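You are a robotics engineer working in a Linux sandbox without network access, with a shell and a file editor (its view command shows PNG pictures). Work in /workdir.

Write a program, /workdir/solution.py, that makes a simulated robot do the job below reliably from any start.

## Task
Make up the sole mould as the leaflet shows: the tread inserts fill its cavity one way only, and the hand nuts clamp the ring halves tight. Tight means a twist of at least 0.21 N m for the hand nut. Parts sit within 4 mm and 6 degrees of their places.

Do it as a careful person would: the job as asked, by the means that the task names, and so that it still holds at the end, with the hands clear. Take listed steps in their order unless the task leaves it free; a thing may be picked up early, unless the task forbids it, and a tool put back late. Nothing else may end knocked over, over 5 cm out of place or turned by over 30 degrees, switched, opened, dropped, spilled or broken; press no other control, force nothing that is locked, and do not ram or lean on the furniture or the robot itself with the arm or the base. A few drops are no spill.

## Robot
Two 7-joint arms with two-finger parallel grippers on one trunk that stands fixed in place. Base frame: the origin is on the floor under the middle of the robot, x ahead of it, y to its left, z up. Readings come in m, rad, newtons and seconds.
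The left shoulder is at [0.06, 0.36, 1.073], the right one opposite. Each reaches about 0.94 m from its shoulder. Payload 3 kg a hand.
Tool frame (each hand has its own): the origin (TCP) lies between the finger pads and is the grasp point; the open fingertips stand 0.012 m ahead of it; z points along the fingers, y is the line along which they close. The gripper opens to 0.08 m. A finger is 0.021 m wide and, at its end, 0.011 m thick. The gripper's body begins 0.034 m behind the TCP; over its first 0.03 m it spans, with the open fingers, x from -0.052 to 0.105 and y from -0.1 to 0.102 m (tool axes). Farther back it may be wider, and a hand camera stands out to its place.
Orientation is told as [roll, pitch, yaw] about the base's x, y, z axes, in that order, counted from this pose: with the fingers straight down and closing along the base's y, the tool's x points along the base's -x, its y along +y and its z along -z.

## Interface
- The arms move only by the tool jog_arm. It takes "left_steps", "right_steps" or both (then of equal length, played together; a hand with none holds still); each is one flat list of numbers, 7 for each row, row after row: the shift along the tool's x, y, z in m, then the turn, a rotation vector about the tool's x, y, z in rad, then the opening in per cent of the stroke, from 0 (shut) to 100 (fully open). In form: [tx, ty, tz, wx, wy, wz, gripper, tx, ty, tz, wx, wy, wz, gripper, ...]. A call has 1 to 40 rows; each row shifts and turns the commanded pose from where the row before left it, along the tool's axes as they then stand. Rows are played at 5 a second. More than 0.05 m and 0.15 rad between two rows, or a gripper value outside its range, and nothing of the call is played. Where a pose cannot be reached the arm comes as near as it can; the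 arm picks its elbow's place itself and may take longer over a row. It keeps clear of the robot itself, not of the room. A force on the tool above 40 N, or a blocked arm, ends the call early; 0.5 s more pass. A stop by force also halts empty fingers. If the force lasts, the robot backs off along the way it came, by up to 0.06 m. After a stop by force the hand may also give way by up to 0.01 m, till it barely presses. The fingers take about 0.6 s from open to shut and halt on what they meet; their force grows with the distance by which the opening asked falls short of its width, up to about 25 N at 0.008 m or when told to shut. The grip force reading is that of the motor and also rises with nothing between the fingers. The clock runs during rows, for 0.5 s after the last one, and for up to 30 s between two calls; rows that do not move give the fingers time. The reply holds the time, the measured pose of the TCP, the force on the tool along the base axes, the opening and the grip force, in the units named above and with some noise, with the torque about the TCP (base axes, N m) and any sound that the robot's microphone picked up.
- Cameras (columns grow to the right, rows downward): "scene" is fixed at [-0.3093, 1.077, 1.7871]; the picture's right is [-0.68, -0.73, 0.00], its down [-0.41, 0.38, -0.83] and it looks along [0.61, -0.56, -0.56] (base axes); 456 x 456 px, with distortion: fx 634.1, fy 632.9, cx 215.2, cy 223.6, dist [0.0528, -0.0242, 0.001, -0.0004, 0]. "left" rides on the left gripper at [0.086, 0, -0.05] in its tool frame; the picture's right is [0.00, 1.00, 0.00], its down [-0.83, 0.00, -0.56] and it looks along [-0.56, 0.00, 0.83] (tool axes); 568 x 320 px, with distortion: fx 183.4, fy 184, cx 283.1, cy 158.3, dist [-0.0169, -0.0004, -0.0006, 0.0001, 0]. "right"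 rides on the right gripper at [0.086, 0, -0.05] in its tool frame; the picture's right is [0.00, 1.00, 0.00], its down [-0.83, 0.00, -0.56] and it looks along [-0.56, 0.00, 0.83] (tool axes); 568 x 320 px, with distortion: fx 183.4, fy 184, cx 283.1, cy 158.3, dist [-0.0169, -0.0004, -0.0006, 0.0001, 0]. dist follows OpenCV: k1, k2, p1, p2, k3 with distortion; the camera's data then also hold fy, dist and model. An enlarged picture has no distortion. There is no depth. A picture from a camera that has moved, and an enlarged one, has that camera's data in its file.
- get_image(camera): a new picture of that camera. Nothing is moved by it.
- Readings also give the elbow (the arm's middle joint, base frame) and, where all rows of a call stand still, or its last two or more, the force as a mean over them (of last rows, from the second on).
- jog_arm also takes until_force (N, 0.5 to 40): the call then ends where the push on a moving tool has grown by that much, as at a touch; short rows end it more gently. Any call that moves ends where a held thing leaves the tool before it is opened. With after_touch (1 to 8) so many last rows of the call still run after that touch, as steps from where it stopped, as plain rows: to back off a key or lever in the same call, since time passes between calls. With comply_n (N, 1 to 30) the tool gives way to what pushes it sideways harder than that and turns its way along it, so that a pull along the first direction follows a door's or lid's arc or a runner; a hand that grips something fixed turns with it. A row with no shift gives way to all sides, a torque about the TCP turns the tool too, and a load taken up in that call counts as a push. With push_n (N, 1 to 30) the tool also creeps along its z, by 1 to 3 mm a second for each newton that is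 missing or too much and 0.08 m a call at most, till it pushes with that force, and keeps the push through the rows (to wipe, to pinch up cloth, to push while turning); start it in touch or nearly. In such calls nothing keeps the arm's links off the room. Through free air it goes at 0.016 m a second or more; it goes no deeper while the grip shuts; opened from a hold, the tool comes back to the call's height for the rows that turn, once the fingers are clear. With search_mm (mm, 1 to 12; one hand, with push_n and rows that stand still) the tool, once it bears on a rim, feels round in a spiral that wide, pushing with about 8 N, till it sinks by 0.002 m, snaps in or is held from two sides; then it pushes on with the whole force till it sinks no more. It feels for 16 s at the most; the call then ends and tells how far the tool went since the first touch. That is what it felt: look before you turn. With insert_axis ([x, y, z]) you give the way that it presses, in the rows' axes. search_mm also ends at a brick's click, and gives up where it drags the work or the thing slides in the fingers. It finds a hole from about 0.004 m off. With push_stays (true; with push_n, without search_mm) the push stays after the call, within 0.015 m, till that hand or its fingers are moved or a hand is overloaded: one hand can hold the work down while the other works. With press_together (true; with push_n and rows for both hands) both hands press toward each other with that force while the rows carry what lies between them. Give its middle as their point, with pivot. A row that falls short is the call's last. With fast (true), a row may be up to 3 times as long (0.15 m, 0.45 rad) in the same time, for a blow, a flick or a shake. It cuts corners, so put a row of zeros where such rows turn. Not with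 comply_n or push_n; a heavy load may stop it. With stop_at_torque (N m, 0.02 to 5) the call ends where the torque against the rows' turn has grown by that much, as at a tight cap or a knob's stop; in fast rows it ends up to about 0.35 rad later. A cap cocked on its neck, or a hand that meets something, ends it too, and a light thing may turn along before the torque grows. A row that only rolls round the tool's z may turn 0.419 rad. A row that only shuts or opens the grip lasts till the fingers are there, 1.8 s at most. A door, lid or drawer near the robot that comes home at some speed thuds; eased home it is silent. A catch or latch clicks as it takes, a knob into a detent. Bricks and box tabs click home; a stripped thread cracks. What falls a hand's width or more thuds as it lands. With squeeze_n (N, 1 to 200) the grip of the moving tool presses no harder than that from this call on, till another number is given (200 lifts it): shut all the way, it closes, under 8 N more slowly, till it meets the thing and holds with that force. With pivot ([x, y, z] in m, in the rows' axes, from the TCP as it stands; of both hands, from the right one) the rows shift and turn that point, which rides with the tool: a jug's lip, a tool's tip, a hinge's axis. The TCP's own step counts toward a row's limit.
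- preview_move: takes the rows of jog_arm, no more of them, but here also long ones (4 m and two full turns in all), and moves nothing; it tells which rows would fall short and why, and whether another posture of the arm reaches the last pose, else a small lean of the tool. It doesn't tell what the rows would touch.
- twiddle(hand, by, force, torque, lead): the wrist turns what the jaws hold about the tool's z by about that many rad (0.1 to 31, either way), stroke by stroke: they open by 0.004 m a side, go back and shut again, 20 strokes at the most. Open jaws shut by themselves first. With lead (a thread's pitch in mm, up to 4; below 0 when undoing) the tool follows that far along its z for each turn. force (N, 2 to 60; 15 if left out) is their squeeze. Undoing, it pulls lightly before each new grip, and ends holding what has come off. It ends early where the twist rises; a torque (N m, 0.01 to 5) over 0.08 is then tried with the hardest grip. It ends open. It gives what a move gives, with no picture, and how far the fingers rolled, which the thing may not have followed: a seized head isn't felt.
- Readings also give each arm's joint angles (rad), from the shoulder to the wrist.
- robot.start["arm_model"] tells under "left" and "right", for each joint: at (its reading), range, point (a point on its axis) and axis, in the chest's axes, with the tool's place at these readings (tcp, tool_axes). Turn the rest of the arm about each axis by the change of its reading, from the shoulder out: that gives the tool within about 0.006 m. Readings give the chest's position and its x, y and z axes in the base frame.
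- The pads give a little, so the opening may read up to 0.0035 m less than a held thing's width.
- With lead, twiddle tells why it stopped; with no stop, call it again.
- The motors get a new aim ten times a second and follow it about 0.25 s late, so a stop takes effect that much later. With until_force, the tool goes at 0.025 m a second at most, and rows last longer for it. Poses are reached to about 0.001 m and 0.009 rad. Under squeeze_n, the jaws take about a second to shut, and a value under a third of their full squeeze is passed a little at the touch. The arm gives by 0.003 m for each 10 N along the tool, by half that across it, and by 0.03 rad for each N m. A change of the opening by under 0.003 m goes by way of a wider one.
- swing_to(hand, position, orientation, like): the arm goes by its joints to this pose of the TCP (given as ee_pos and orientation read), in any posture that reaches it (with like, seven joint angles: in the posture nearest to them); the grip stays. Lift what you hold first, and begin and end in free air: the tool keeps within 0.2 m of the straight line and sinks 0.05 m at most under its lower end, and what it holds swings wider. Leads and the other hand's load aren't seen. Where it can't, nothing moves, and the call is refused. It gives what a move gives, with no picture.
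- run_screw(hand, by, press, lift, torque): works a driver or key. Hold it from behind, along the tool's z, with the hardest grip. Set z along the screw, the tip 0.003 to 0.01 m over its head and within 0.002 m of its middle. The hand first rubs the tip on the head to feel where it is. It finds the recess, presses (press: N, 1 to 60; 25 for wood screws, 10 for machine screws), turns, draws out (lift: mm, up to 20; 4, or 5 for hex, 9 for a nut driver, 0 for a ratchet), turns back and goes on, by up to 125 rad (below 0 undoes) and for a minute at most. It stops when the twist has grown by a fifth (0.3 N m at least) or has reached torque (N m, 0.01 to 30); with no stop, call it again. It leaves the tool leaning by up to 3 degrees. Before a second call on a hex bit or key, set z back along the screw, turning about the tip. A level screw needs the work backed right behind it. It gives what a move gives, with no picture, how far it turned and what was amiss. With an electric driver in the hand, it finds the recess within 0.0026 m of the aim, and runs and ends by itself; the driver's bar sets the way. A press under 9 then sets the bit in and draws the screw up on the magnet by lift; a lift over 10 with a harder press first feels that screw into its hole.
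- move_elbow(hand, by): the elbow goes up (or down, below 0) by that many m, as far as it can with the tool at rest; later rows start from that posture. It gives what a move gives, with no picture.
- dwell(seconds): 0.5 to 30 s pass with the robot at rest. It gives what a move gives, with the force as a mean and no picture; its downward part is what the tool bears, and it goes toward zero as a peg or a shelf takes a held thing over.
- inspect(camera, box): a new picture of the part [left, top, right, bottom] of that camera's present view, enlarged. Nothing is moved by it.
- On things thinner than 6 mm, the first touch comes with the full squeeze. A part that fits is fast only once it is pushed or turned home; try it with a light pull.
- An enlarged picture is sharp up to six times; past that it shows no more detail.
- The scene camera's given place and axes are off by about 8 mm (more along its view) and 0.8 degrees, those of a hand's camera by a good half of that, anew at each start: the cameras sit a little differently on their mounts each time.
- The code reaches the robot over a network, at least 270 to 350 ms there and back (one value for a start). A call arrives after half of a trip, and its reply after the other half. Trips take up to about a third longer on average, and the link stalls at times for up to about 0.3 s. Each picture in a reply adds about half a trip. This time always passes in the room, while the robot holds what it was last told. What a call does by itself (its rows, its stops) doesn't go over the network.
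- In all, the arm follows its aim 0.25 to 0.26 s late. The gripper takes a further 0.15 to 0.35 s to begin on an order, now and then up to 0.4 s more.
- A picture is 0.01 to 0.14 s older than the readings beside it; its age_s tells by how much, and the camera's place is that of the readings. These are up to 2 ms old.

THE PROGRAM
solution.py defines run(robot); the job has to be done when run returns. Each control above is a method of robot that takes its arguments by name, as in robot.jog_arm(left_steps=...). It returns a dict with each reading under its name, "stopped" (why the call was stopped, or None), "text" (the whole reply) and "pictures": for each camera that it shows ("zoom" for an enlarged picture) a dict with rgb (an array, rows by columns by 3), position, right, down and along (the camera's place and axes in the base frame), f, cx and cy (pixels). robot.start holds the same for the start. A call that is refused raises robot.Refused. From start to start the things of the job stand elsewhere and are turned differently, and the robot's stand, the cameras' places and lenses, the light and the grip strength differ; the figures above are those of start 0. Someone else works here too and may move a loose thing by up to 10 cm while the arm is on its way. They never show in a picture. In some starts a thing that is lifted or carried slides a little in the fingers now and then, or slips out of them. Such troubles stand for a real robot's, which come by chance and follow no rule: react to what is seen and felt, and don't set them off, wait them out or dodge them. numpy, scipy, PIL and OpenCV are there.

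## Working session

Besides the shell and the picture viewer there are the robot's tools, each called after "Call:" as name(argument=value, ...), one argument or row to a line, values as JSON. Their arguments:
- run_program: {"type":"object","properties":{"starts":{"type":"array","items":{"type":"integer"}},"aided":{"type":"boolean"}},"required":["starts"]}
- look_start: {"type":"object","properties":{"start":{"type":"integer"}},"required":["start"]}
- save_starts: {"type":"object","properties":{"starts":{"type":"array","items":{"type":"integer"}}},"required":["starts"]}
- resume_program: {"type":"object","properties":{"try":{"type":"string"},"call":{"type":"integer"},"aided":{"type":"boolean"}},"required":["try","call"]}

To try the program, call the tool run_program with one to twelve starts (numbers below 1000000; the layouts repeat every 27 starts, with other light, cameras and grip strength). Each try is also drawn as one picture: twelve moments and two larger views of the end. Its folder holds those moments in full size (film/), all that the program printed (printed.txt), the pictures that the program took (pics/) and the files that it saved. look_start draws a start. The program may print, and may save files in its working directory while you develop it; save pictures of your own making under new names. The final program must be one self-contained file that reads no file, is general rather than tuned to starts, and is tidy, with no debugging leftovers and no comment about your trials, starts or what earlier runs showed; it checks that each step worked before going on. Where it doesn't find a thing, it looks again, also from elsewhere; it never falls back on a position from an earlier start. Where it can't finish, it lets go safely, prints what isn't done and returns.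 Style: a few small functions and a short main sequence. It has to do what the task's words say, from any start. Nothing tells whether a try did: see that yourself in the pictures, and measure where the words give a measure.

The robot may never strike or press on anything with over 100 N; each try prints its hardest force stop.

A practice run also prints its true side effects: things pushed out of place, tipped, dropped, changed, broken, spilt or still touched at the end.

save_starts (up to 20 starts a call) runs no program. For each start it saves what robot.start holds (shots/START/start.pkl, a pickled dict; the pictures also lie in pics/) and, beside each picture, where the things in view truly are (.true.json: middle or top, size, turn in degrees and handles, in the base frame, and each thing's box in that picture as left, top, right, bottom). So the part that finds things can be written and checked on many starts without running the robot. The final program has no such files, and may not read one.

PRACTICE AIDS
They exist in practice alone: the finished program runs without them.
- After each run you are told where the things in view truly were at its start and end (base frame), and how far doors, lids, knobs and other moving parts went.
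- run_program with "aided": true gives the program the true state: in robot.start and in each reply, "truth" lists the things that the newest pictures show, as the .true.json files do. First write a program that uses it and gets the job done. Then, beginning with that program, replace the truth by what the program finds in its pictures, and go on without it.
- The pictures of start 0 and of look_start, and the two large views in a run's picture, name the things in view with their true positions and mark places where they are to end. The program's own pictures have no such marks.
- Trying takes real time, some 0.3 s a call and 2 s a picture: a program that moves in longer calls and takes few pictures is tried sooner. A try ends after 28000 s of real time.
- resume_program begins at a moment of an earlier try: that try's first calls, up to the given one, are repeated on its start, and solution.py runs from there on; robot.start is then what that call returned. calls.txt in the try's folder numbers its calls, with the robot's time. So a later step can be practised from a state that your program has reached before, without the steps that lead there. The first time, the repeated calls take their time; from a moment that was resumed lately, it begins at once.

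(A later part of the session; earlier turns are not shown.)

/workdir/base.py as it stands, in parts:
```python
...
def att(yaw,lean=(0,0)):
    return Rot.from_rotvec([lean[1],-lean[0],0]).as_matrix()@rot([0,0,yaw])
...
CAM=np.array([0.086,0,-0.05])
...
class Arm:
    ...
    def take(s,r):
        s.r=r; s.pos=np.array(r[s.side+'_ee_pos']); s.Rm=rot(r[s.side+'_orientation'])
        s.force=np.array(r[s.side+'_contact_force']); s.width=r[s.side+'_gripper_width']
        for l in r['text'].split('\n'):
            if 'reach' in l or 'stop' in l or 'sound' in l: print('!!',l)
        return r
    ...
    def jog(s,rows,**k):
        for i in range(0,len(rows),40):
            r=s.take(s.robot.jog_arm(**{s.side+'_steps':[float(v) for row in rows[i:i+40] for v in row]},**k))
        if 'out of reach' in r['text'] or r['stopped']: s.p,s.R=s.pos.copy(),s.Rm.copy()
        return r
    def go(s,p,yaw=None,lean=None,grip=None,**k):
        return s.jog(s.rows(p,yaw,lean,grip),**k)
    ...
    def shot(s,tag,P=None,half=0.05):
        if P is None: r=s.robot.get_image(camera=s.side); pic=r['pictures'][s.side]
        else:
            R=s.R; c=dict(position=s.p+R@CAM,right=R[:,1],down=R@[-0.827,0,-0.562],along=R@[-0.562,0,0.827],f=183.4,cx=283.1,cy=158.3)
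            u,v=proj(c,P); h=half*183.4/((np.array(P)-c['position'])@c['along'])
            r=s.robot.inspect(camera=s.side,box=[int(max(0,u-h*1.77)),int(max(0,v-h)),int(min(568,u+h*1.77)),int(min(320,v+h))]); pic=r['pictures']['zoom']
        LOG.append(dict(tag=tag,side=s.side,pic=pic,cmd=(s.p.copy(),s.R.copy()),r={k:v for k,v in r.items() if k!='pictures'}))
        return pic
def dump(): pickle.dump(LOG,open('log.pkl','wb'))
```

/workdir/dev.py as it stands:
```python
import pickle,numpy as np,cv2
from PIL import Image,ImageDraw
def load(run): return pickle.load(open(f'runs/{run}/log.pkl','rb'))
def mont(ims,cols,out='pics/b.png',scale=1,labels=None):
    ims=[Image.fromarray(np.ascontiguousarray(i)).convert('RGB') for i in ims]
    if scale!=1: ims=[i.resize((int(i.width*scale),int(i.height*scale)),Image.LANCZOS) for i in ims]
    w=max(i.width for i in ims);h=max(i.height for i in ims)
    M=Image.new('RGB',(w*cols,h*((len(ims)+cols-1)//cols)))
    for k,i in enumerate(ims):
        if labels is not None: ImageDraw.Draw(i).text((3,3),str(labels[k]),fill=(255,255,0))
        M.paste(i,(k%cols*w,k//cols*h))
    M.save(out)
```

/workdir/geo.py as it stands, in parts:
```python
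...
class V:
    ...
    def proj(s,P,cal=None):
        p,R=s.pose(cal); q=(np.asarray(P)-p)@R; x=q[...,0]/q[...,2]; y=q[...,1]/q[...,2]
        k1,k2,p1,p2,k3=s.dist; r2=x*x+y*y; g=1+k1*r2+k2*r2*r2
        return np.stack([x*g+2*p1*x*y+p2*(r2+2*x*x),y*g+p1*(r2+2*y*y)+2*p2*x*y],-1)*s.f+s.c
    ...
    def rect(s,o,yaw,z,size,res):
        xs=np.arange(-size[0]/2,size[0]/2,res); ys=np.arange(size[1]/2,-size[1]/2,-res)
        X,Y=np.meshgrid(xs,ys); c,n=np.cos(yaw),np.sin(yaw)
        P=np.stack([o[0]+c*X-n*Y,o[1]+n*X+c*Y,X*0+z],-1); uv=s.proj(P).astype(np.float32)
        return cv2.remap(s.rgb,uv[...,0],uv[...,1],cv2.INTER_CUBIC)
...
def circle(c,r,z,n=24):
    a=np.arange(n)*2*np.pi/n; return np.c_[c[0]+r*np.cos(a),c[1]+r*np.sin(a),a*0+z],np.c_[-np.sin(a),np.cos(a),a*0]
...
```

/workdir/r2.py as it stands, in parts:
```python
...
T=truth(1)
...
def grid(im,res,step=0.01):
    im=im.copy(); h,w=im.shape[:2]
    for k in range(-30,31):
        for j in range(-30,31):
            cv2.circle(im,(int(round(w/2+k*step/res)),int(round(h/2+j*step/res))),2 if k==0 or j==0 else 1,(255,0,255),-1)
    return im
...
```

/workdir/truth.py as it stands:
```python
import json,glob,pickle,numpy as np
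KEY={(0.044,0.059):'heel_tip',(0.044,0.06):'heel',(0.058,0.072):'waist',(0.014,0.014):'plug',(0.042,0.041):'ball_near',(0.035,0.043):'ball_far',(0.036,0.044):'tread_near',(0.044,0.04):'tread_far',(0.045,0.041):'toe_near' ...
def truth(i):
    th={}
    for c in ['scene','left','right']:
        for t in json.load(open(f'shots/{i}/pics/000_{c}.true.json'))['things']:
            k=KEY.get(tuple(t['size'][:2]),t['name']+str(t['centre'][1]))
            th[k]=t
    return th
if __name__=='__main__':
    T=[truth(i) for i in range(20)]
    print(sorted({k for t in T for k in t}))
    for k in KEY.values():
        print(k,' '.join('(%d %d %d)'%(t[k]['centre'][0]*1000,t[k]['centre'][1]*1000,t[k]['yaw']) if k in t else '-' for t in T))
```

View /workdir/pics/b.png

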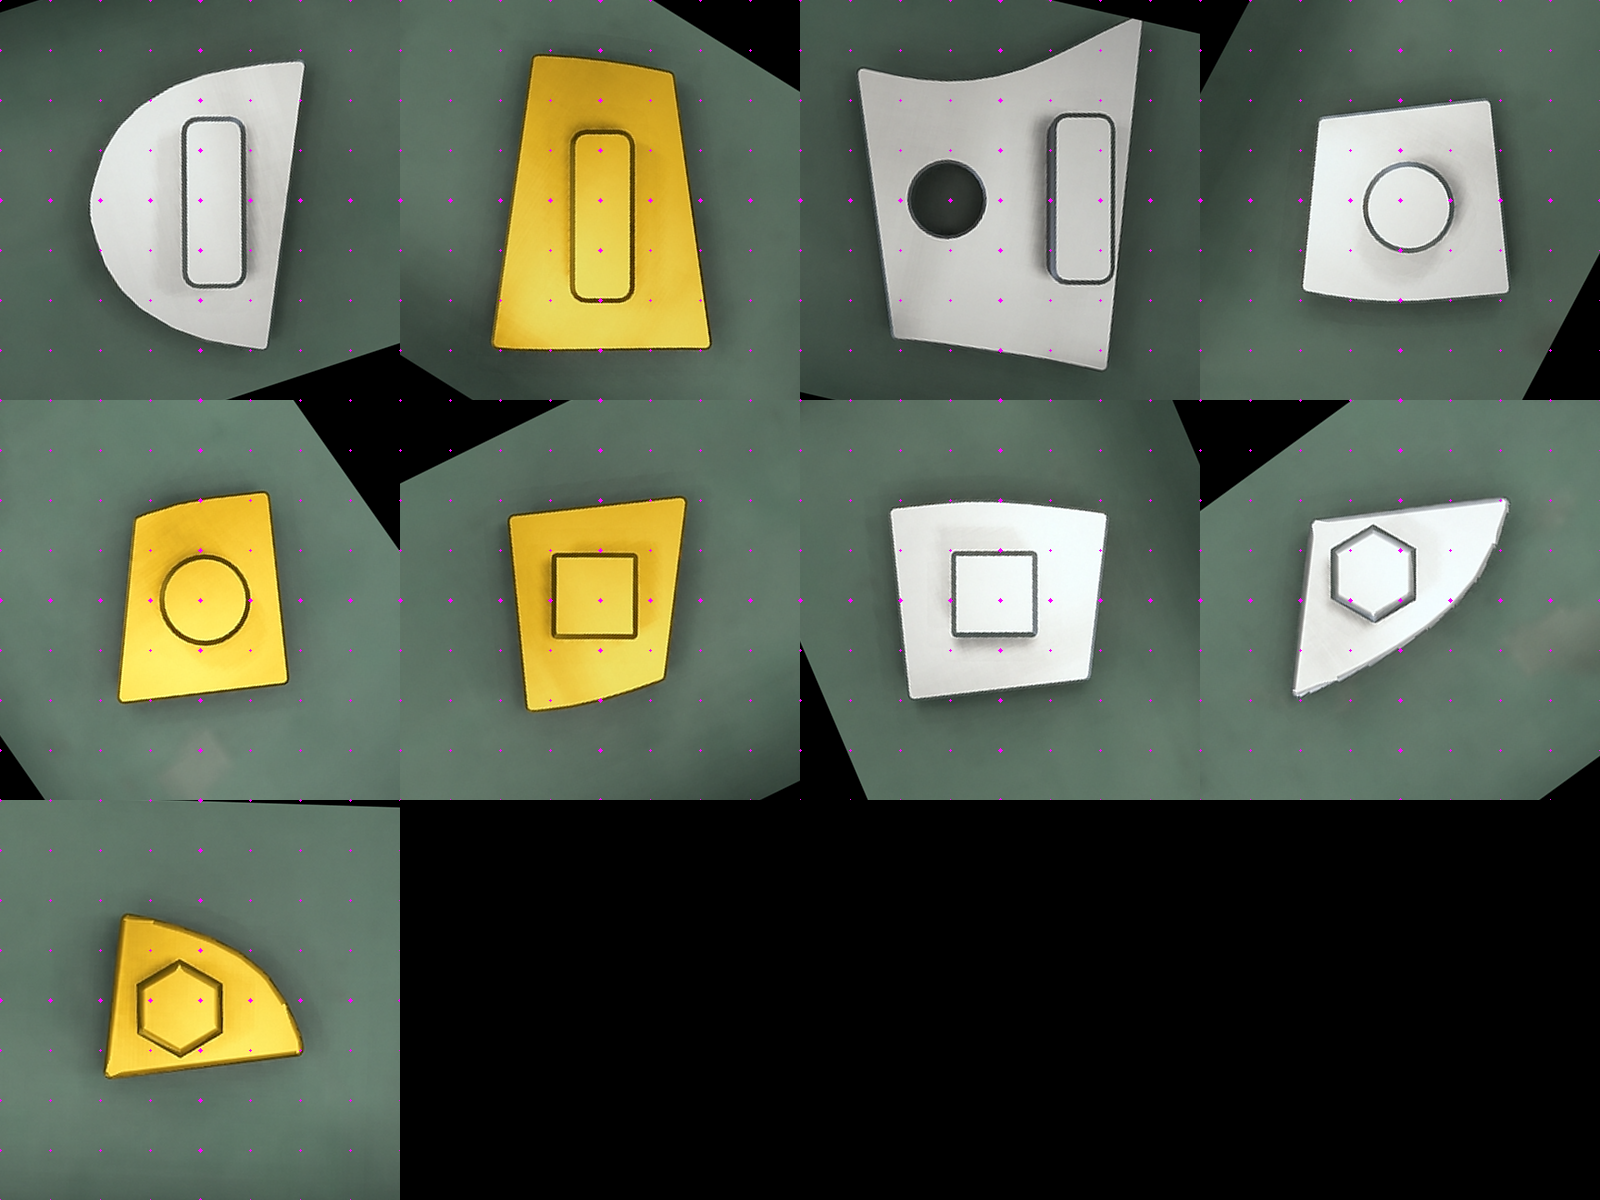

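View /workdir/pics/a.png

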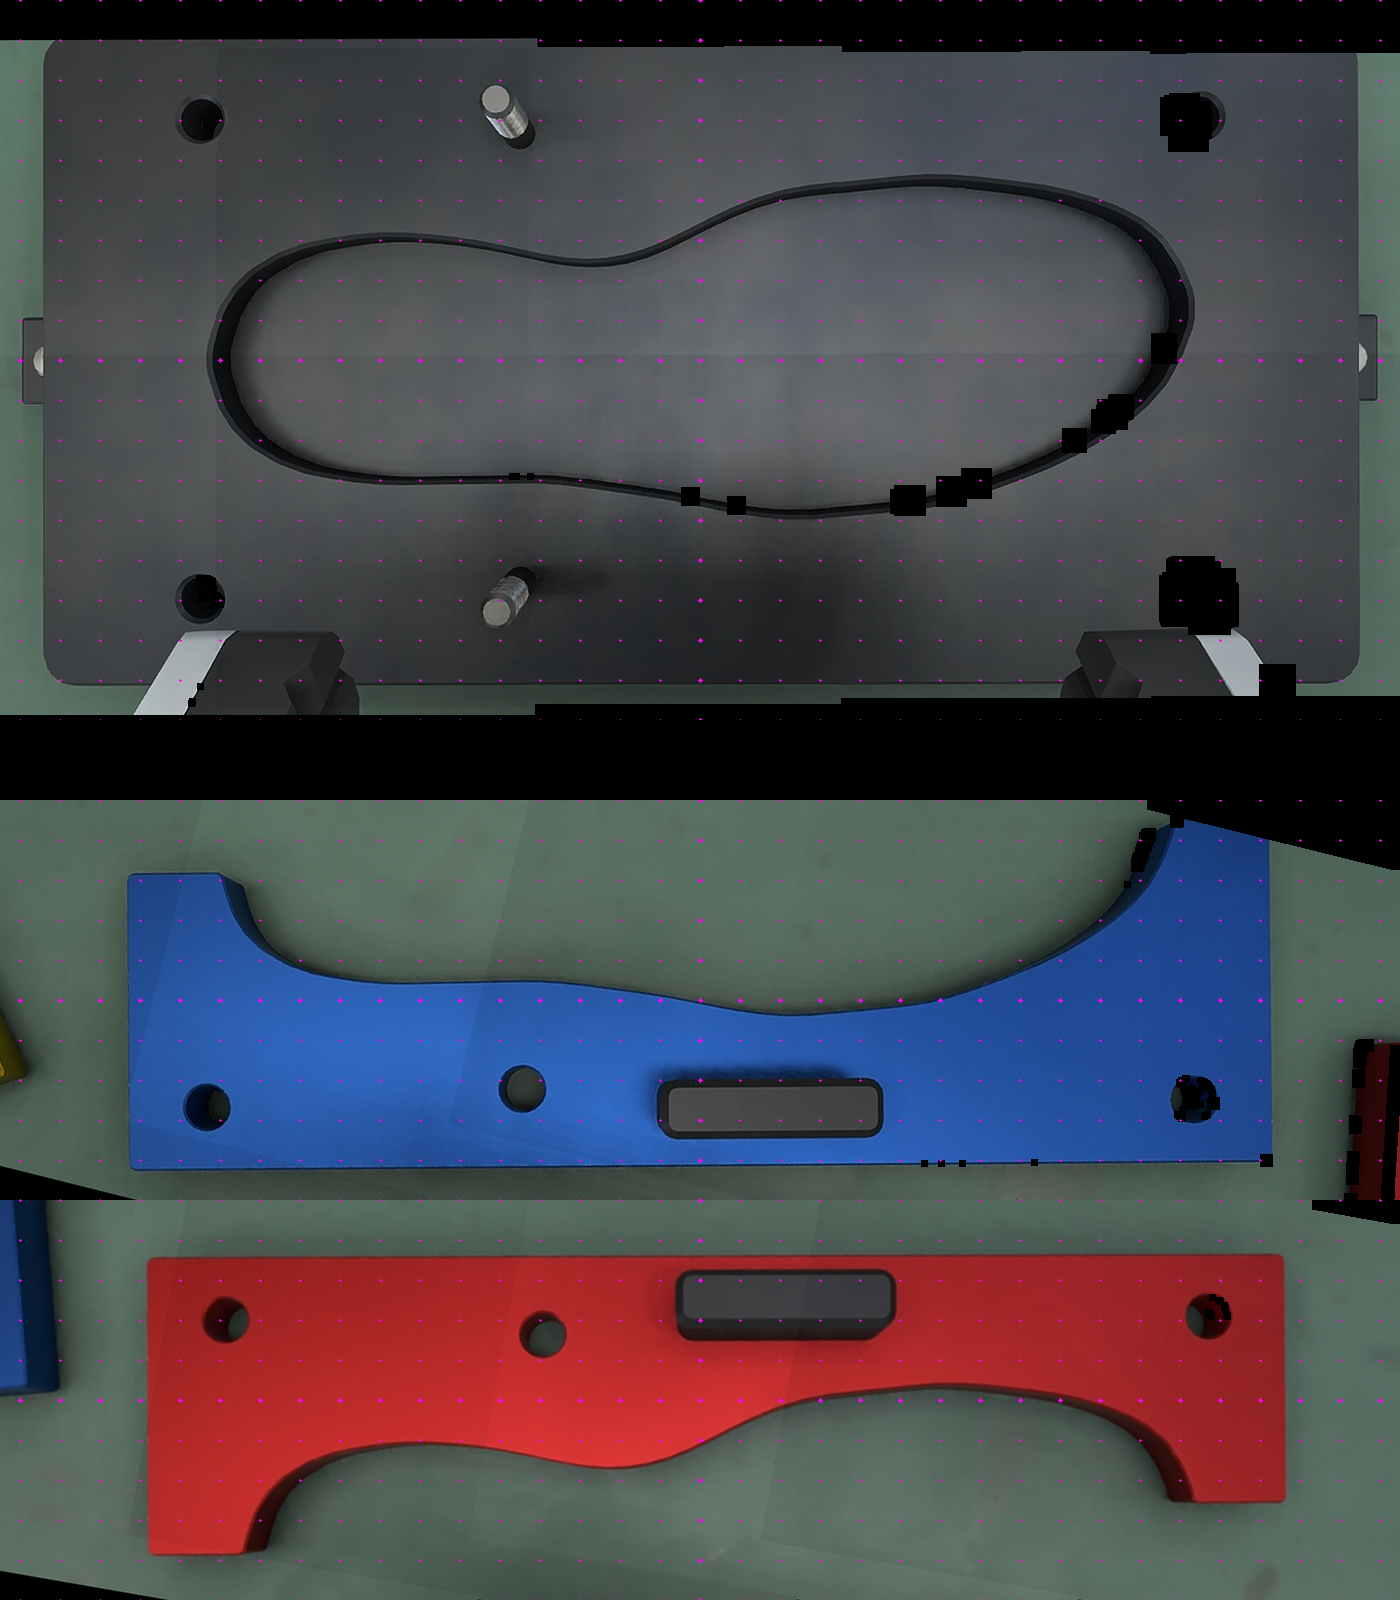

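```bash
cd /workdir; cat > r3.py <<'E'
from r2 import *
import pickle
res=0.0001
def outline(mask):
    c=max(cv2.findContours(mask.astype(np.uint8),cv2.RETR_EXTERNAL,cv2.CHAIN_APPROX_NONE)[0],key=len)[:,0].astype(float)
    h,w=mask.shape; return np.c_[c[:,0]-w/2,h/2-c[:,1]]*res*1e3
def refine(g,c,sign,reach=0.8,step=10):
    h,w=g.shape; c=c[::step]
    if cv2.contourArea(c.astype(np.float32),True)<0: c=c[::-1]
    t=np.roll(c,-1,0)-np.roll(c,1,0); t/=np.linalg.norm(t,axis=1)[:,None]; n=np.c_[t[:,1],-t[:,0]]
    s=np.arange(-reach,reach,0.02); q=c[:,None]+n[:,None]*s[:,None]
    pr=map_coordinates(g,[h/2-q[...,1]/0.1,w/2+q[...,0]/0.1],order=1); d=sign*np.gradient(pr,axis=1)
    return c+n*s[d.argmax(1)][:,None]
S={}
for i,n in enumerate(names):
    im=L[i].rect(T[n]['centre'],np.radians(T[n]['yaw']),0.748,(0.08,0.08),res); g=cv2.GaussianBlur(im[...,0].astype(np.float32),(0,0),1.5)
    m=g>135; c=refine(g,outline(cv2.morphologyEx(m.astype(np.uint8),cv2.MORPH_CLOSE,np.ones((15,15)))),-1)
    # knob top
    k,lab,st,ce=cv2.connectedComponentsWithStats((g>(175 if n not in('toe_near',) else 205)).astype(np.uint8)); 
    S[n]=c; print(n,c.min(0),c.max(0),c.max(0)-c.min(0),T[n]['size'])
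    im=L[i].rect(T[n]['centre'],np.radians(T[n]['yaw']),0.761,(0.08,0.08),res); g=cv2.GaussianBlur(im[...,0].astype(np.float32),(0,0),1.0)
    seed={'heel_tip':(3,0),'heel':(0,-3),'waist':(15,0),'toe_near':(-5,5),'toe_far':(-4,-2)}.get(n,(0,0)); sx,sy=int(400+seed[0]*10),int(400-seed[1]*10)
    lab=cv2.connectedComponents((g>g[sy,sx]*0.78).astype(np.uint8),connectivity=4)[1]; kc=outline(lab==lab[sy,sx]); r=cv2.minAreaRect(kc.astype(np.float32))
    print('    knob',np.round(r[0],2),np.round(r[1],2),round(r[2],2),(kc.min(0)+kc.max(0))/2,kc.max(0)-kc.min(0)); S[n+'_k']=(kc.min(0)+kc.max(0))/2
    if n=='waist':
        g=L[i].rect(T[n]['centre'],np.radians(T[n]['yaw']),0.748,(0.08,0.08),res)[...,0]; lab=cv2.connectedComponents((g<140).astype(np.uint8))[1]; kc=outline(lab==lab[400,295]); print('    hole',(kc.min(0)+kc.max(0))/2,kc.max(0)-kc.min(0)); S['hole']=(kc.min(0)+kc.max(0))/2
# mould: average the zooms
acc=0;cnt=0
for v in L[10:18]:
    a=((0.6894,-0.0008),-np.pi/2,0.768,(0.35,0.18),res); im=v.rect(*a)[...,1].astype(np.float32)
    keep=v.rgb; v.rgb=np.full_like(keep,255); m=cv2.erode((v.rect(*a)[...,0]==255).astype(np.uint8),np.ones((9,9))); v.rgb=keep
    m=cv2.distanceTransform(m,cv2.DIST_L2,3); acc=acc+im*m; cnt=cnt+m
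g=cv2.GaussianBlur(acc/np.maximum(cnt,1e-6),(0,0),1.5)
bg=cv2.morphologyEx(g,cv2.MORPH_CLOSE,cv2.getStructuringElement(cv2.MORPH_ELLIPSE,(151,151)))
m=(g<bg*0.86).astype(np.uint8); m[:420]=0; m[1340:]=0; m[:,:480]=0; m[:,3020:]=0
c=outline(m); S['cav']=refine(g,c,1,0.5,20); print(S['cav'].min(0),S['cav'].max(0))
pickle.dump(S,open('shapes.pkl','wb')); np.save('mg.npy',g)
im=cv2.cvtColor(np.clip(g*2.2,0,255).astype(np.uint8),cv2.COLOR_GRAY2RGB)
for p in S['cav']: cv2.circle(im,(int(1750+p[0]*10),int(900-p[1]*10)),3,(255,0,0),-1)
mont([im],1,scale=0.5)
E
python3 r3.py
```

```text
heel_tip [-22.06   -29.7796] [20.779 27.78 ] [42.839  57.5596] [0.044, 0.059, 0.021]
    knob [ 2.44 -0.  ] [ 9.81 29.43] 0.42 [2.45 0.  ] [ 9.9 29.4]
heel [-21.22 -29.78] [21.72   28.8798] [42.94   58.6598] [0.044, 0.06, 0.021]
    knob [ 0.05 -3.1 ] [29.6  9.9] 90.0 [ 0.05 -3.1 ] [ 9.9 29.6]
waist [-28.4774 -33.8183] [28.2391 36.3358] [56.7165 70.1541] [0.058, 0.072, 0.021]
    knob [14.9  0.1] [29.4  9.8] 90.0 [14.9  0.1] [ 9.8 29.4]
    hole [-10.7   0.2] [15.8 15.8]
ball_near [-19.4814 -20.16  ] [21.679  19.9801] [41.1604 40.1401] [0.042, 0.041, 0.021]
    knob [ 1.3 -1.2] [14.6 14.6] 90.0 [ 1.3 -1.2] [14.6 14.6]
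ball_far [-16.1209 -20.2199] [17.2204 21.419 ] [33.3413 41.6389] [0.035, 0.043, 0.021]
    knob [ 0.5  -0.15] [14.5 14.6] 90.0 [ 0.5  -0.15] [14.6 14.5]
tread_near [-18.1185 -21.8801] [16.82   20.4803] [34.9385 42.3604] [0.036, 0.044, 0.021]
    knob [-1.05  0.3 ] [13.8 13.9] 90.0 [-1.05  0.3 ] [13.9 13.8]
tread_far [-21.98   -19.6193] [21.1293 19.78  ] [43.1093 39.3993] [0.044, 0.04, 0.021]
    knob [-0.8  1.2] [13.8 13.8] 0.0 [-0.8  1.2] [13.8 13.8]
toe_near [-21.5171 -19.1192] [21.6188 20.4795] [43.1359 39.5987] [0.045, 0.041, 0.021]
    knob [-4.81  4.56] [13.37 14.66] 58.34 [-4.75  4.35] [13.1 15.3]
toe_far [-18.9799 -15.22  ] [20.1171 16.9283] [39.0971 32.1483] [0.04, 0.033, 0.021]
    knob [-3.83 -1.94] [13.21 14.71] 56.77 [-3.85 -1.7 ] [13.1 15.4]
[-123.4204  -39.78  ] [123.58  46.68]
```

View /workdir/pics/b.png

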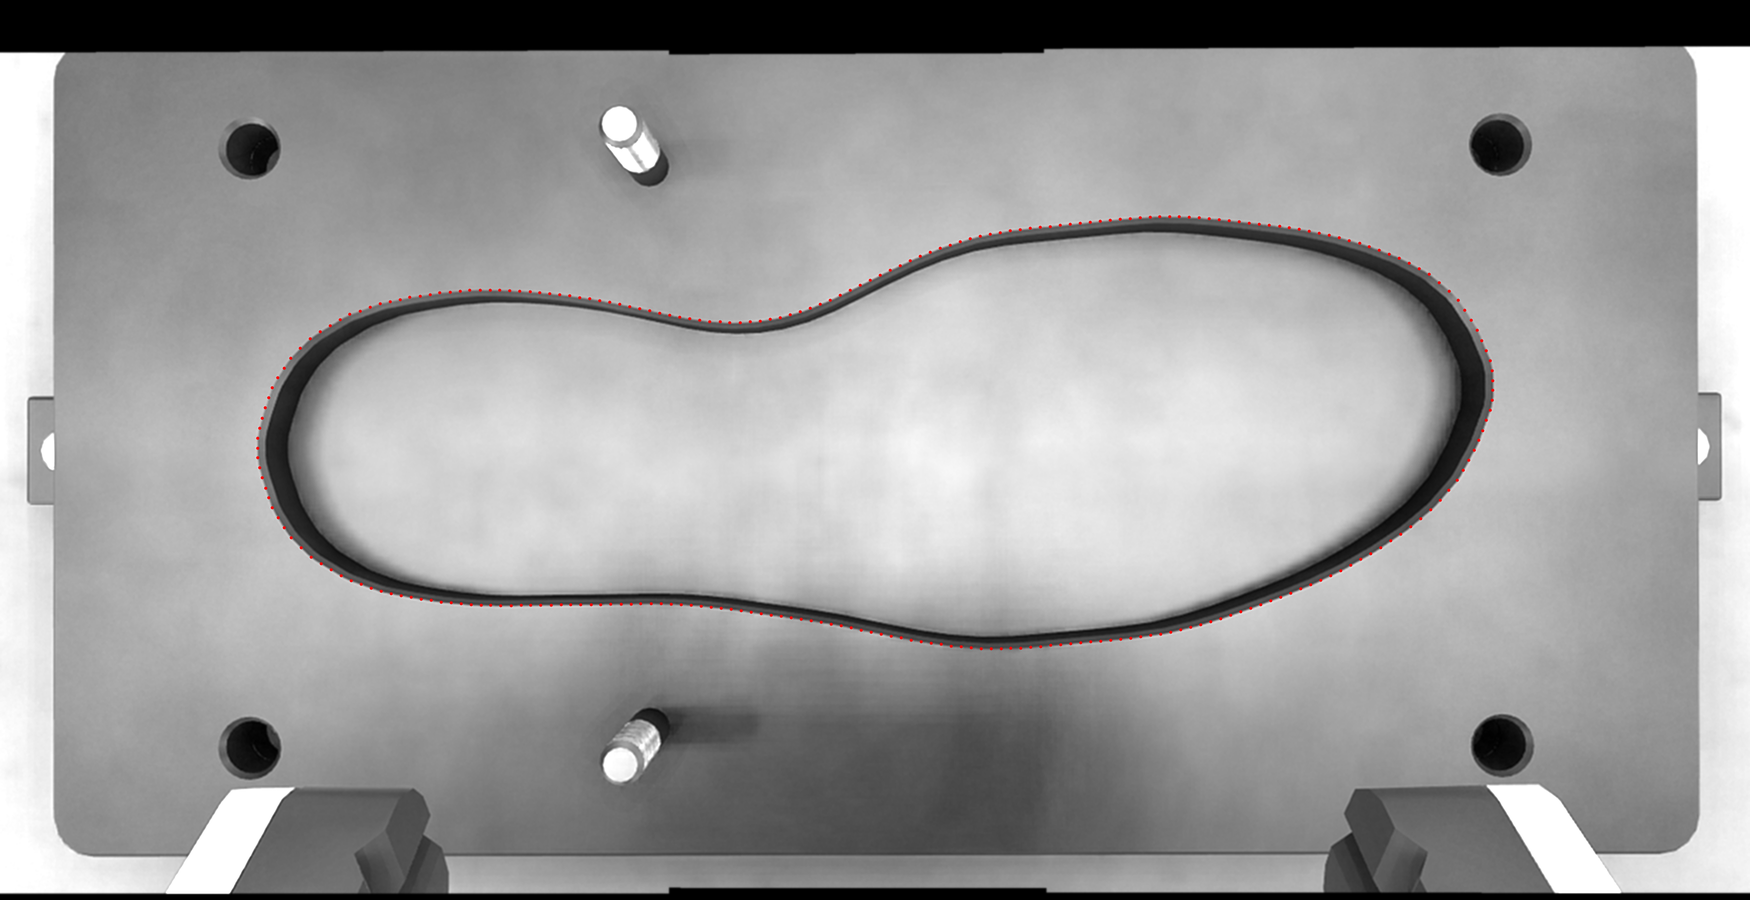

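```bash
cd /workdir; cat > r4.py <<'E'
from geo import *
import pickle
from scipy.spatial import cKDTree
S=pickle.load(open('shapes.pkl','rb')); g=np.load('mg.npy')
names=['heel_tip','heel','waist','ball_near','ball_far','tread_near','tread_far','toe_near','toe_far']
def R2(a): return np.array([[np.cos(a),-np.sin(a)],[np.sin(a),np.cos(a)]])
H=[]
for h in [(-125,60.4),(125,61),(-125,-59.6),(125.3,-59)]:
    a=np.arange(48)*np.pi/24; n=np.c_[np.cos(a),np.sin(a)]; s=np.arange(5.7,7,0.02); q=h+n[:,None]*s[:,None]
    d=np.gradient(map_coordinates(g,[900-q[...,1]*10,1750+q[...,0]*10],order=1),axis=1); r=s[d.argmax(1)]
    f=least_squares(lambda x:np.c_[n,np.ones(48)]@x-r,[0,0,6],loss='soft_l1',f_scale=0.05).x; H.append(h+f[:2]); print(h+f[:2],f[2])
H=np.array(H); N=np.array([(-125,60),(125,60),(-125,-60),(125,-60)])
A=np.linalg.lstsq(np.c_[H,np.ones(4)],N,rcond=None)[0]; print(A)
cav=np.c_[S['cav'],np.ones(len(S['cav']))]@A
def dense(c,step=0.1):
    c=np.r_[c,c[:1]]; s=np.r_[0,np.cumsum(np.linalg.norm(np.diff(c,axis=0),axis=1))]; t=np.arange(0,s[-1],step); return np.c_[np.interp(t,s,c[:,0]),np.interp(t,s,c[:,1])]
def sd(poly,P): 
    poly=poly.astype(np.float32); return np.array([cv2.pointPolygonTest(poly,(float(a),float(b)),True) for a,b in P])
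x0=np.array([(-99,0,0),(-61,0,0),(-15,0,0),(29,-17,0),(29,21,0),(63,-14,0),(63,24,0),(98,-10,0),(100,26,0)],float)
def place(x): return [S[n]@R2(np.radians(x[i,2])).T+x[i,:2] for i,n in enumerate(names)]
x=x0.copy(); gg=np.array([2.8,2.0])
for it in range(12):
    P=place(x); rows=[];rhs=[];kind=[]
    allp=[dense(p) for p in P]+[dense(cav)]; trees=[cKDTree(p) for p in allp]
    for i,p in enumerate(P):
        t=np.roll(p,-2,0)-np.roll(p,2,0); t/=np.linalg.norm(t,axis=1)[:,None]; n=np.c_[t[:,1],-t[:,0]]
        straight=(np.roll(t,2,0)*np.roll(t,-2,0)).sum(1)>0.93
        for j in range(10):
            if j==i: continue
            d,k=trees[j].query(p); q=allp[j][k]; tq=allp[j][(k+15)%len(allp[j])]-allp[j][k-15]; tq/=np.linalg.norm(tq,axis=1)[:,None]
            ok=straight&(d<(6 if it<4 else 4))&((tq*t).sum(1)*(1 if j==9 else -1)>0.97)
            for a in np.where(ok)[0]:
                r=np.zeros(29); arm=p[a]-x[i,:2]; r[3*i:3*i+3]=[*n[a],np.radians(arm[0]*n[a,1]-arm[1]*n[a,0])]
                if j<9: arm=q[a]-x[j,:2]; r[3*j:3*j+3]=-np.array([*n[a],np.radians(arm[0]*n[a,1]-arm[1]*n[a,0])])
                r[27+(j<9)]=1; rows.append(r); rhs.append((q[a]-p[a])@n[a]); kind.append((i,j))
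    rows=np.array(rows);rhs=np.array(rhs); s=np.linalg.lstsq(rows,rhs,rcond=None)[0]; x+=s[:27].reshape(9,3)
print(x,s[27:],np.std(rhs-rows@s)); kind=np.array(kind)
for k in sorted(set(map(tuple,kind))):
    if k[0]<k[1]: m=(kind==k).all(1); print(k[0],k[1],rhs[m].mean().round(2),rhs[m].std().round(2),end=' | ')
P=place(x); K={n:R2(np.radians(x[i,2]))@S[n+'_k']+x[i,:2] for i,n in enumerate(names)}; hole=R2(np.radians(x[2,2]))@S['hole']+x[2,:2]
print(K,hole); pickle.dump(dict(cav=cav,P=dict(zip(names,P)),K=K,hole=hole),open('layout.pkl','wb'))
im=np.full((600,1560,3),255,np.uint8)
for p in P+[cav]: cv2.polylines(im,[np.round(np.c_[780+p[:,0]*6,320-p[:,1]*6]*16).astype(np.int32)],True,(0,0,0),1,cv2.LINE_AA,4)
for k in list(K.values())+[hole]: cv2.circle(im,(int(780+k[0]*6),int(320-k[1]*6)),45,(255,0,0),1)
mont([im],1)
E
python3 r4.py
```

```text
[-125.1611   60.4246] 6.252213842184939
[125.073   61.1244] 6.264843972318632
[-125.0986  -59.618 ] 6.248591866986073
[125.4753 -59.1022] 6.2697236261779326
[[ 0.9984 -0.0024]
 [ 0.0019  0.9989]
 [-0.0734 -0.7062]]
[[-99.0489   1.3625  -0.2272]
 [-62.6795   0.3457   0.1652]
 [-17.5048  -1.4116   0.316 ]
 [ 25.3554 -18.0024  -0.1394]
 [ 25.6332  20.4479  -0.3711]
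 [ 63.5385 -14.3941  -0.2682]
 [ 63.08    23.8161  -0.3835]
 [ 99.7092  -9.1627  -0.3805]
 [101.2451  23.6288  -0.1914]] [2.341  1.9668] 0.14676731387756098
0 1 1.95 0.04 | 0 9 2.33 0.06 | 1 2 1.95 0.04 | 1 9 2.2 0.07 | 2 3 1.99 0.07 | 2 4 1.97 0.06 | 2 9 2.48 0.06 | 3 4 1.97 0.06 | 3 5 1.98 0.07 | 3 9 2.36 0.06 | 4 6 1.97 0.05 | 4 9 2.36 0.05 | 5 6 1.88 0.05 | 5 7 2.0 0.03 | 5 9 2.07 0.08 | 6 8 1.98 0.1 | 6 9 2.2 0.05 | 7 8 2.15 0.41 | 7 9 2.43 0.3 | 8 9 2.44 0.28 | {'heel_tip': array([-96.5989,   1.3527]), 'heel': array([-62.6206,  -2.7542]), 'waist': array([-2.6055, -1.2295]), 'ball_near': array([ 26.6524, -19.2056]), 'ball_far': array([26.1323, 20.2946]), 'tread_near': array([ 62.4899, -14.0892]), 'tread_far': array([62.2881, 25.0215]), 'toe_near': array([94.9882, -4.7812]), 'toe_far': array([97.3894, 21.9417])} [-28.2057  -1.2707]
```

View /workdir/pics/b.png

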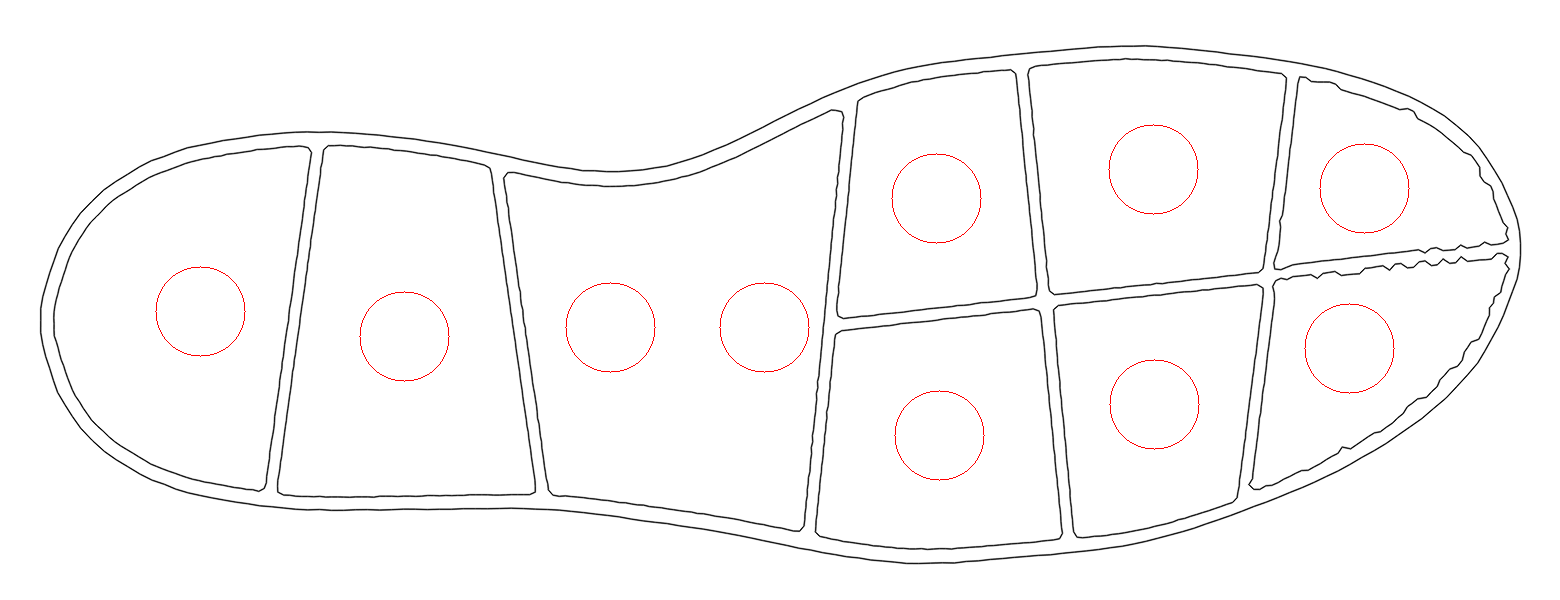

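```bash
cd /workdir; cat > r5.py <<'E'
from r2 import *
import pickle
Ly=pickle.load(open('layout.pkl','rb')); P=Ly['P']; cav=Ly['cav']
from scipy.spatial import cKDTree
def line(pairs):
    M=[]
    for a,b in pairs:
        d,k=cKDTree(P[b]).query(P[a]); m=d<2.3; q=(P[a][m]+P[b][k[m]])/2; M.append(q)
    M=np.vstack(M); c=M.mean(0); t=np.linalg.svd(M-c)[2][0]; n=np.array([t[1],-t[0]]); n*=np.sign(n[np.argmax(abs(n))]); r=(M-c)@n
    print(pairs[0],'angle',np.degrees(np.arctan2(n[1],n[0])).round(2),'offset',(c@n).round(2),'x at y=0',(c@n/n[0]).round(2),'y at x=0',(c@n/n[1]).round(2),np.median(abs(r)).round(3))
line([('heel_tip','heel')]);line([('heel','waist')]);line([('waist','ball_near'),('waist','ball_far')]);line([('ball_near','tread_near'),('ball_far','tread_far')]);line([('tread_near','toe_near'),('tread_far','toe_far')]);line([('ball_near','ball_far'),('tread_near','tread_far')])
# smooth cavity through a periodic spline with few knots
from scipy.interpolate import CubicSpline
def spl(K,n=2000):
    K=np.r_[K,K[:1]]; s=np.r_[0,np.cumsum(np.linalg.norm(np.diff(K,axis=0),axis=1))]; return CubicSpline(s,K,bc_type='periodic')(np.linspace(0,s[-1],n,endpoint=False))
i0=cav[:,0].argmin(); cav=np.roll(cav,-i0,0)
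for n in (24,28,32):
    K=cav[np.linspace(0,len(cav),n,endpoint=False).astype(int)]
    def res(x):
        c=spl(x.reshape(-1,2)); d,k=cKDTree(c).query(cav); t=c[(k+1)%2000]-c[k-1]; t/=np.linalg.norm(t,axis=1)[:,None]; e=cav-c[k]
        return np.r_[e[:,0]*t[:,1]-e[:,1]*t[:,0],0.01*(x-K.ravel())]
    s=least_squares(res,K.ravel()); print(n,np.std(s.fun[:len(cav)]),abs(s.fun).max())
    if n==24: print([tuple(map(float,k)) for k in s.x.reshape(-1,2).round(1)])
res=0.0001
for n,vs in (('blue',L[21:25]),('red',L[30:34])):
  for z in (0.750,):
    acc=0;cnt=0
    for v in vs:
        a=(T[n]['centre'],np.radians(T[n]['yaw']),z,(0.32,0.11),res); im=v.rect(*a).astype(np.float32)
        keep=v.rgb; v.rgb=np.full_like(keep,255); m=cv2.erode((v.rect(*a)[...,0]==255).astype(np.uint8),np.ones((9,9))); v.rgb=keep
        m=cv2.distanceTransform(m,cv2.DIST_L2,3)[...,None]; acc=acc+im*m; cnt=cnt+m
    im=acc/np.maximum(cnt,1e-6); g=cv2.GaussianBlur(im[...,2 if n=='blue' else 0],(0,0),1.5); ch=im[...,2]-im[...,0] if n=='blue' else im[...,0]-im[...,1]
    top=((g>100)&(ch>40)).astype(np.uint8); cs,hi=cv2.findContours(top,cv2.RETR_CCOMP,cv2.CHAIN_APPROX_NONE); H=[]
    for c in cs:
        if len(c)>200:
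            c=c[:,0]; c=np.c_[c[:,0]-1600,550-c[:,1]]*0.1; print(n,c.min(0),c.max(0),(c.min(0)+c.max(0))/2,c.max(0)-c.min(0))
            if np.ptp(c[:,0])<14: H.append((c.min(0)+c.max(0))/2)
            if np.ptp(c[:,0])>200: out=c
    H=np.array(sorted(H,key=lambda h:h[0])); sg=-1 if n=='blue' else 1
    zc=lambda p:p[:,0]+1j*p[:,1]; k=250/(zc(H)[2]-zc(H)[0]); f=lambda p:(zc(p)-zc(H)[0])*k-125+60j*sg; print(abs(k),np.angle(k),f(H))
    o=f(out); o=np.c_[o.real,o.imag]; print(cv2.approxPolyDP(o.astype(np.float32),0.5,True)[:,0].round(1).tolist())
    d=np.array([cv2.pointPolygonTest(cav.astype(np.float32),tuple(map(float,p)),True) for p in o]); print('vs cavity',np.median(d[abs(d)<2.5]),np.std(d[abs(d)<2.5]))
    for v in vs[1:3]:
        im=v.rect(T[n]['centre'],np.radians(T[n]['yaw']),0.77,(0.32,0.11),res).astype(int); m=((np.ptp(im,axis=2)<14)&(im[...,1]>52)&(im[...,1]<110)).astype(np.uint8); m=cv2.morphologyEx(m,cv2.MORPH_OPEN,np.ones((15,15)))
        for c in cv2.findContours(m,cv2.RETR_EXTERNAL,cv2.CHAIN_APPROX_NONE)[0]:
            if len(c)>500: c=c[:,0]; c=f(np.c_[c[:,0]-1600,550-c[:,1]]*0.1); print('handle top',c.real.min(),c.real.max(),c.imag.min(),c.imag.max())
# side views: rectify on vertical planes x = const
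def side(v,x,y,z,size=0.06):
    a,b=np.meshgrid(np.arange(size/2,-size/2,-res),np.arange(size/2,-size/2,-res)); uv=v.proj(np.stack([a*0+x,y+a,z+b],-1)).astype(np.float32)
    im=cv2.remap(v.rgb,uv[...,0],uv[...,1],cv2.INTER_CUBIC); return grid(im,res,0.005)
mont([side(L[26],0.6334,0.0442,0.78),side(L[27],0.7454,0.0442,0.78),side(L[35],0.698,-0.293,0.77),side(L[37],0.645,-0.32,0.77)],4,scale=0.7)
E
python3 r5.py
```

```text
('heel_tip', 'heel') angle -7.84 offset -80.3 x at y=0 -81.06 y at x=0 588.53 0.022
('heel', 'waist') angle 8.08 offset -43.31 x at y=0 -43.74 y at x=0 -307.97 0.016
('waist', 'ball_near') angle -5.54 offset 8.22 x at y=0 8.25 y at x=0 -85.07 0.033
('ball_near', 'tread_near') angle 5.81 offset 44.17 x at y=0 44.4 y at x=0 436.06 0.047
('tread_near', 'toe_near') angle -6.53 offset 80.16 x at y=0 80.68 y at x=0 -705.16 0.067
('ball_near', 'ball_far') angle 96.36 offset -1.81 x at y=0 16.35 y at x=0 -1.82 0.027
24 0.06203372590603426 0.21821311892945475
[(-123.2, -0.6), (-113.7, -20.9), (-89.9, -30.4), (-67.8, -31.6), (-33.2, -32.0), (-22.7, -33.4), (-10.3, -35.2), (22.6, -40.5), (39.6, -39.4), (58.8, -37.2), (75.5, -32.3), (119.2, -2.0), (123.2, 13.3), (116.6, 28.6), (74.7, 44.5), (60.3, 45.7), (39.3, 44.3), (18.1, 41.2), (2.8, 35.1), (-22.4, 25.1), (-51.9, 28.7), (-68.4, 31.0), (-91.1, 30.3), (-113.5, 21.1)]
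28 0.05922272302961937 0.22754411140052327
32 0.04815304360998226 0.18548498072962644
blue [-144.5  -42.4] [144.7  45.7] [0.1  1.65] [289.2  88.1]
blue [-130.5  -32.8] [-118.5  -20.8] [-124.5  -26.8] [12. 12.]
blue [118.8 -30.8] [130.8 -18.8] [124.8 -24.8] [12. 12.]
blue [-10.9 -34.9] [ 46.5 -17.2] [ 17.8  -26.05] [57.4 17.7]
blue [-50.7 -28.2] [-38.8 -16.2] [-44.75 -22.2 ] [11.9 12. ]
1.0027755932589064 -0.008022290794422491 [-125.    -60.j      -44.9942-56.0289j  125.    -60.j    ]
[[144.1999969482422, 7.400000095367432], [132.39999389648438, 10.5], [122.0, 10.5], [120.9000015258789, 9.5], [116.9000015258789, -1.100000023841858], [111.4000015258789, -9.0], [104.80000305175781, -14.899999618530273], [92.9000015258789, -22.399999618530273], [79.4000015258789, -28.299999237060547], [61.900001525878906, -34.099998474121094], [51.0, -36.0], [28.700000762939453, -38.0], [15.600000381469727, -37.599998474121094], [-10.5, -32.599998474121094], [-35.5, -29.200000762939453], [-78.0, -29.200000762939453], [-97.69999694824219, -26.5], [-107.9000015258789, -22.0], [-115.0, -16.100000381469727], [-118.0999984741211, -11.100000381469727], [-121.5999984741211, -1.2000000476837158], [-143.1999969482422, -1.100000023841858], [-144.39999389648438, -2.0], [-144.6999969482422, -74.0999984741211], [-143.5, -75.4000015258789], [144.1999969482422, -75.19999694824219], [144.89999389648438, -68.69999694824219]]
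vs cavity 2.4271905494009003 0.5719783552418652
handle top -15.318664025720409 14.175665346139937 -78.89139465226084 -74.11575414744776
handle top 66.00462412289124 90.59033788226728 -86.20104356097202 -74.08526560188974
handle top -9.108613874878543 38.273160153031625 -65.83429290466384 -55.93983475690976
handle top -84.71171994171297 -30.558753679742196 -78.98784786103144 -74.09262629296774
handle top -22.443772766858814 -3.473421630520974 -78.42485554945428 -74.12834374475601
handle top -9.106200533541497 38.374238932698205 -65.87745149224135 -55.948683675145595
red [-139.7  -38.9] [147.9  37. ] [ 4.1  -0.95] [287.6  75.9]
red [-45.6  11.1] [-33.9  22.6] [-39.75  16.85] [11.7 11.5]
red [-125.6   14.7] [-114.    26.3] [-119.8   20.5] [11.6 11.6]
red [122.4  15.6] [134.   27.2] [128.2  21.4] [11.6 11.6]
red [-6.6 15.2] [49.5 33.5] [21.45 24.35] [56.1 18.3]
1.0080578781526979 -0.003629016326889851 [-125.    +60.j      -44.3189+56.0278j  125.    +60.j    ]
[[144.3000030517578, 74.30000305175781], [143.5, 75.5], [-143.6999969482422, 75.80000305175781], [-145.0, 74.19999694824219], [-145.0, 1.5], [-143.39999389648438, 0.20000000298023224], [-121.0, 0.699999988079071], [-117.5999984741211, 10.5], [-113.9000015258789, 16.299999237060547], [-110.0999984741211, 19.899999618530273], [-105.19999694824219, 23.100000381469727], [-96.4000015258789, 26.299999237060547], [-81.5, 28.5], [-70.4000015258789, 28.5], [-55.79999923706055, 26.700000762939453], [-35.599998474121094, 22.600000381469727], [-22.399999618530273, 22.200000762939453], [-12.0, 24.600000381469727], [9.100000381469727, 34.599998474121094], [21.5, 39.099998474121094], [29.0, 40.5], [55.70000076293945, 43.099998474121094], [63.400001525878906, 43.099998474121094], [80.80000305175781, 41.29999923706055], [98.0, 37.5], [108.9000015258789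, 32.5], [114.0, 28.299999237060547], [117.69999694824219, 22.899999618530273], [120.9000015258789, 13.699999809265137], [121.80000305175781, 12.899999618530273], [143.60000610351562, 12.899999618530273], [144.6999969482422, 15.699999809265137]]
vs cavity 2.3651842989183716 1.0456009415115408
handle top 59.94248661202272 73.30327091490895 14.354992723333346 37.73373334540827
handle top -7.967080135683688 39.32186360709025 55.68745111154721 65.52883587478767
handle top -101.20885260843826 -86.32282174353517 4.6647749988984515 23.272018887628462
handle top 1.6954161796451501 32.17697526421105 27.174396604102995 37.66272263909115
handle top -7.957202859418629 39.22727750886477 55.747080594184425 65.5302991749751
```

View /workdir/pics/b.png

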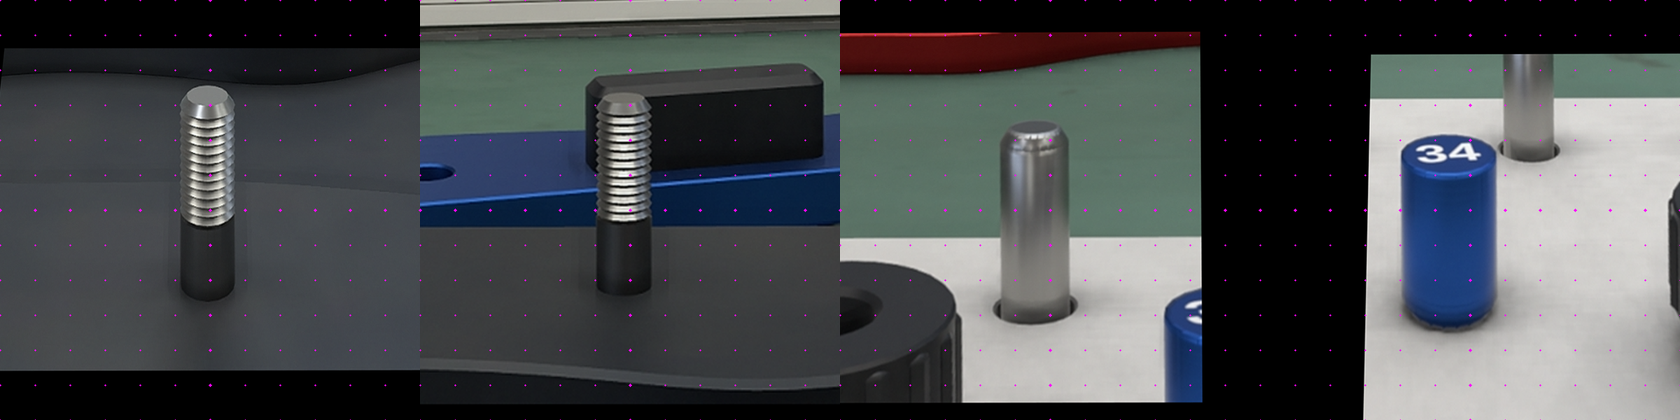

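```bash
cd /workdir; cat base.py > solution.py; cat >> solution.py <<'E'
def Rz(a): return Rot.from_euler('z',a).as_matrix()
def show(A,tag): print(tag,'t',A.r['time_s'],'cmd',A.p*1e3,'meas-cmd',(A.pos-A.p)*1e3,'F',A.force,'w',A.width,A.r[A.side+'_finger_force'],A.r['stopped'])
def run(robot):
    np.set_printoptions(precision=2,suppress=True,linewidth=200)
    L,R=Arm(robot,'left'),Arm(robot,'right')
    R.go([0.55,-0.4,1.05])
    yaw=np.radians(-116)
    k=np.array([0.739,0.42,0.748])+Rz(yaw)@[-0.001,0.0003,0]
    L.go(k+[0,0,0.07],yaw,(0,0),30); show(L,'arrive')
    for i in range(6): L.take(robot.dwell(seconds=0.5)); show(L,'dwell')
    p0=L.shot('hover')['position']; print((p0-L.R@CAM-L.p)*1e3)
    for d in [(.3,0,0),(.3,0,0),(-.3,0,0),(0,.3,0),(0,.3,0),(0,0,-.3),(1,0,0),(-1,0,0)]:
        L.go(L.p+np.array(d)*1e-3); p=L.shot('s')['position']; print(d,(p-p0)*1e3,(L.pos-(p-L.R@CAM))*1e3); p0=p
    L.go(k+[0,0,0.018]); L.shot('pre',k,0.03)
    r=L.jog(L.rows(k+[0,0,0.006],step=0.001),until_force=2); show(L,'touch'); print(r['text'])
    L.take(robot.dwell(seconds=0.5)); show(L,'dwell'); p=L.shot('touch',k,0.03); print((p['position']-L.R@CAM)*1e3)
    L.go(L.p+[0,0,0.001]); show(L,'up')
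    L.go(L.p,grip=0); show(L,'grip'); L.shot('grip',k,0.03)
    L.go(L.p+[0,0,0.05]); show(L,'lift'); L.shot('lift',L.p-[0,0,0.012],0.03)
    tgt=np.array([0.6894-0.01409,-0.0008-0.06249,0.768])
    L.go(tgt+[0,0,0.08],-np.pi/2); show(L,'over'); L.shot('over'); L.shot('over',L.p-[0,0,0.012],0.03)
    L.go(tgt+[0,0,0.025]); show(L,'over'); L.shot('over'); L.shot('over',L.p-[0,0,0.012],0.03)
    r=L.jog(L.rows(tgt+[0,0,0.006],step=0.001),until_force=4); show(L,'down'); L.take(robot.dwell(seconds=0.5)); show(L,'dwell'); L.shot('down',L.p-[0,0,0.012],0.03)
    L.go(L.p,grip=28); L.go(L.p+[0,0,0.05]); L.shot('after',tgt,0.03)
    # leaning grip on a round knob
    yaw=np.radians(-35); k=np.array([0.648,0.25,0.748])+Rz(yaw)@[0.0005,0,0]; yaw=-np.pi+0.6; ln=0.35*np.array([-np.cos(yaw),-np.sin(yaw)])
    L.go(L.p+[0,0,0.05]); L.go(k+[0,0,0.08],yaw,ln,32); L.shot('pre',k,0.03); off=att(yaw,ln)@[0,0,-0.008]
    L.go(k+off+[0,0,0.015]); r=L.jog(L.rows(k+off,step=0.001),until_force=2); show(L,'touch'); L.go(L.p+[0,0,0.001])
    L.go(L.p,grip=0); show(L,'grip'); L.shot('grip',k,0.03)
    L.go(L.p+[0,0,0.05]); show(L,'lift'); L.shot('lift',L.p-[0,0,0.012],0.03)
    L.go((0.70,0,0.80)); L.shot('over',L.p-[0,0,0.012],0.03)
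    L.go((0.66,0.25,0.80)); r=L.jog(L.rows((0.66,0.25,0.755),step=0.002),until_force=3); L.go(L.p,grip=32); L.go(L.p+[0,0,0.1])
    dump()
E
```

```text
(no output)
```

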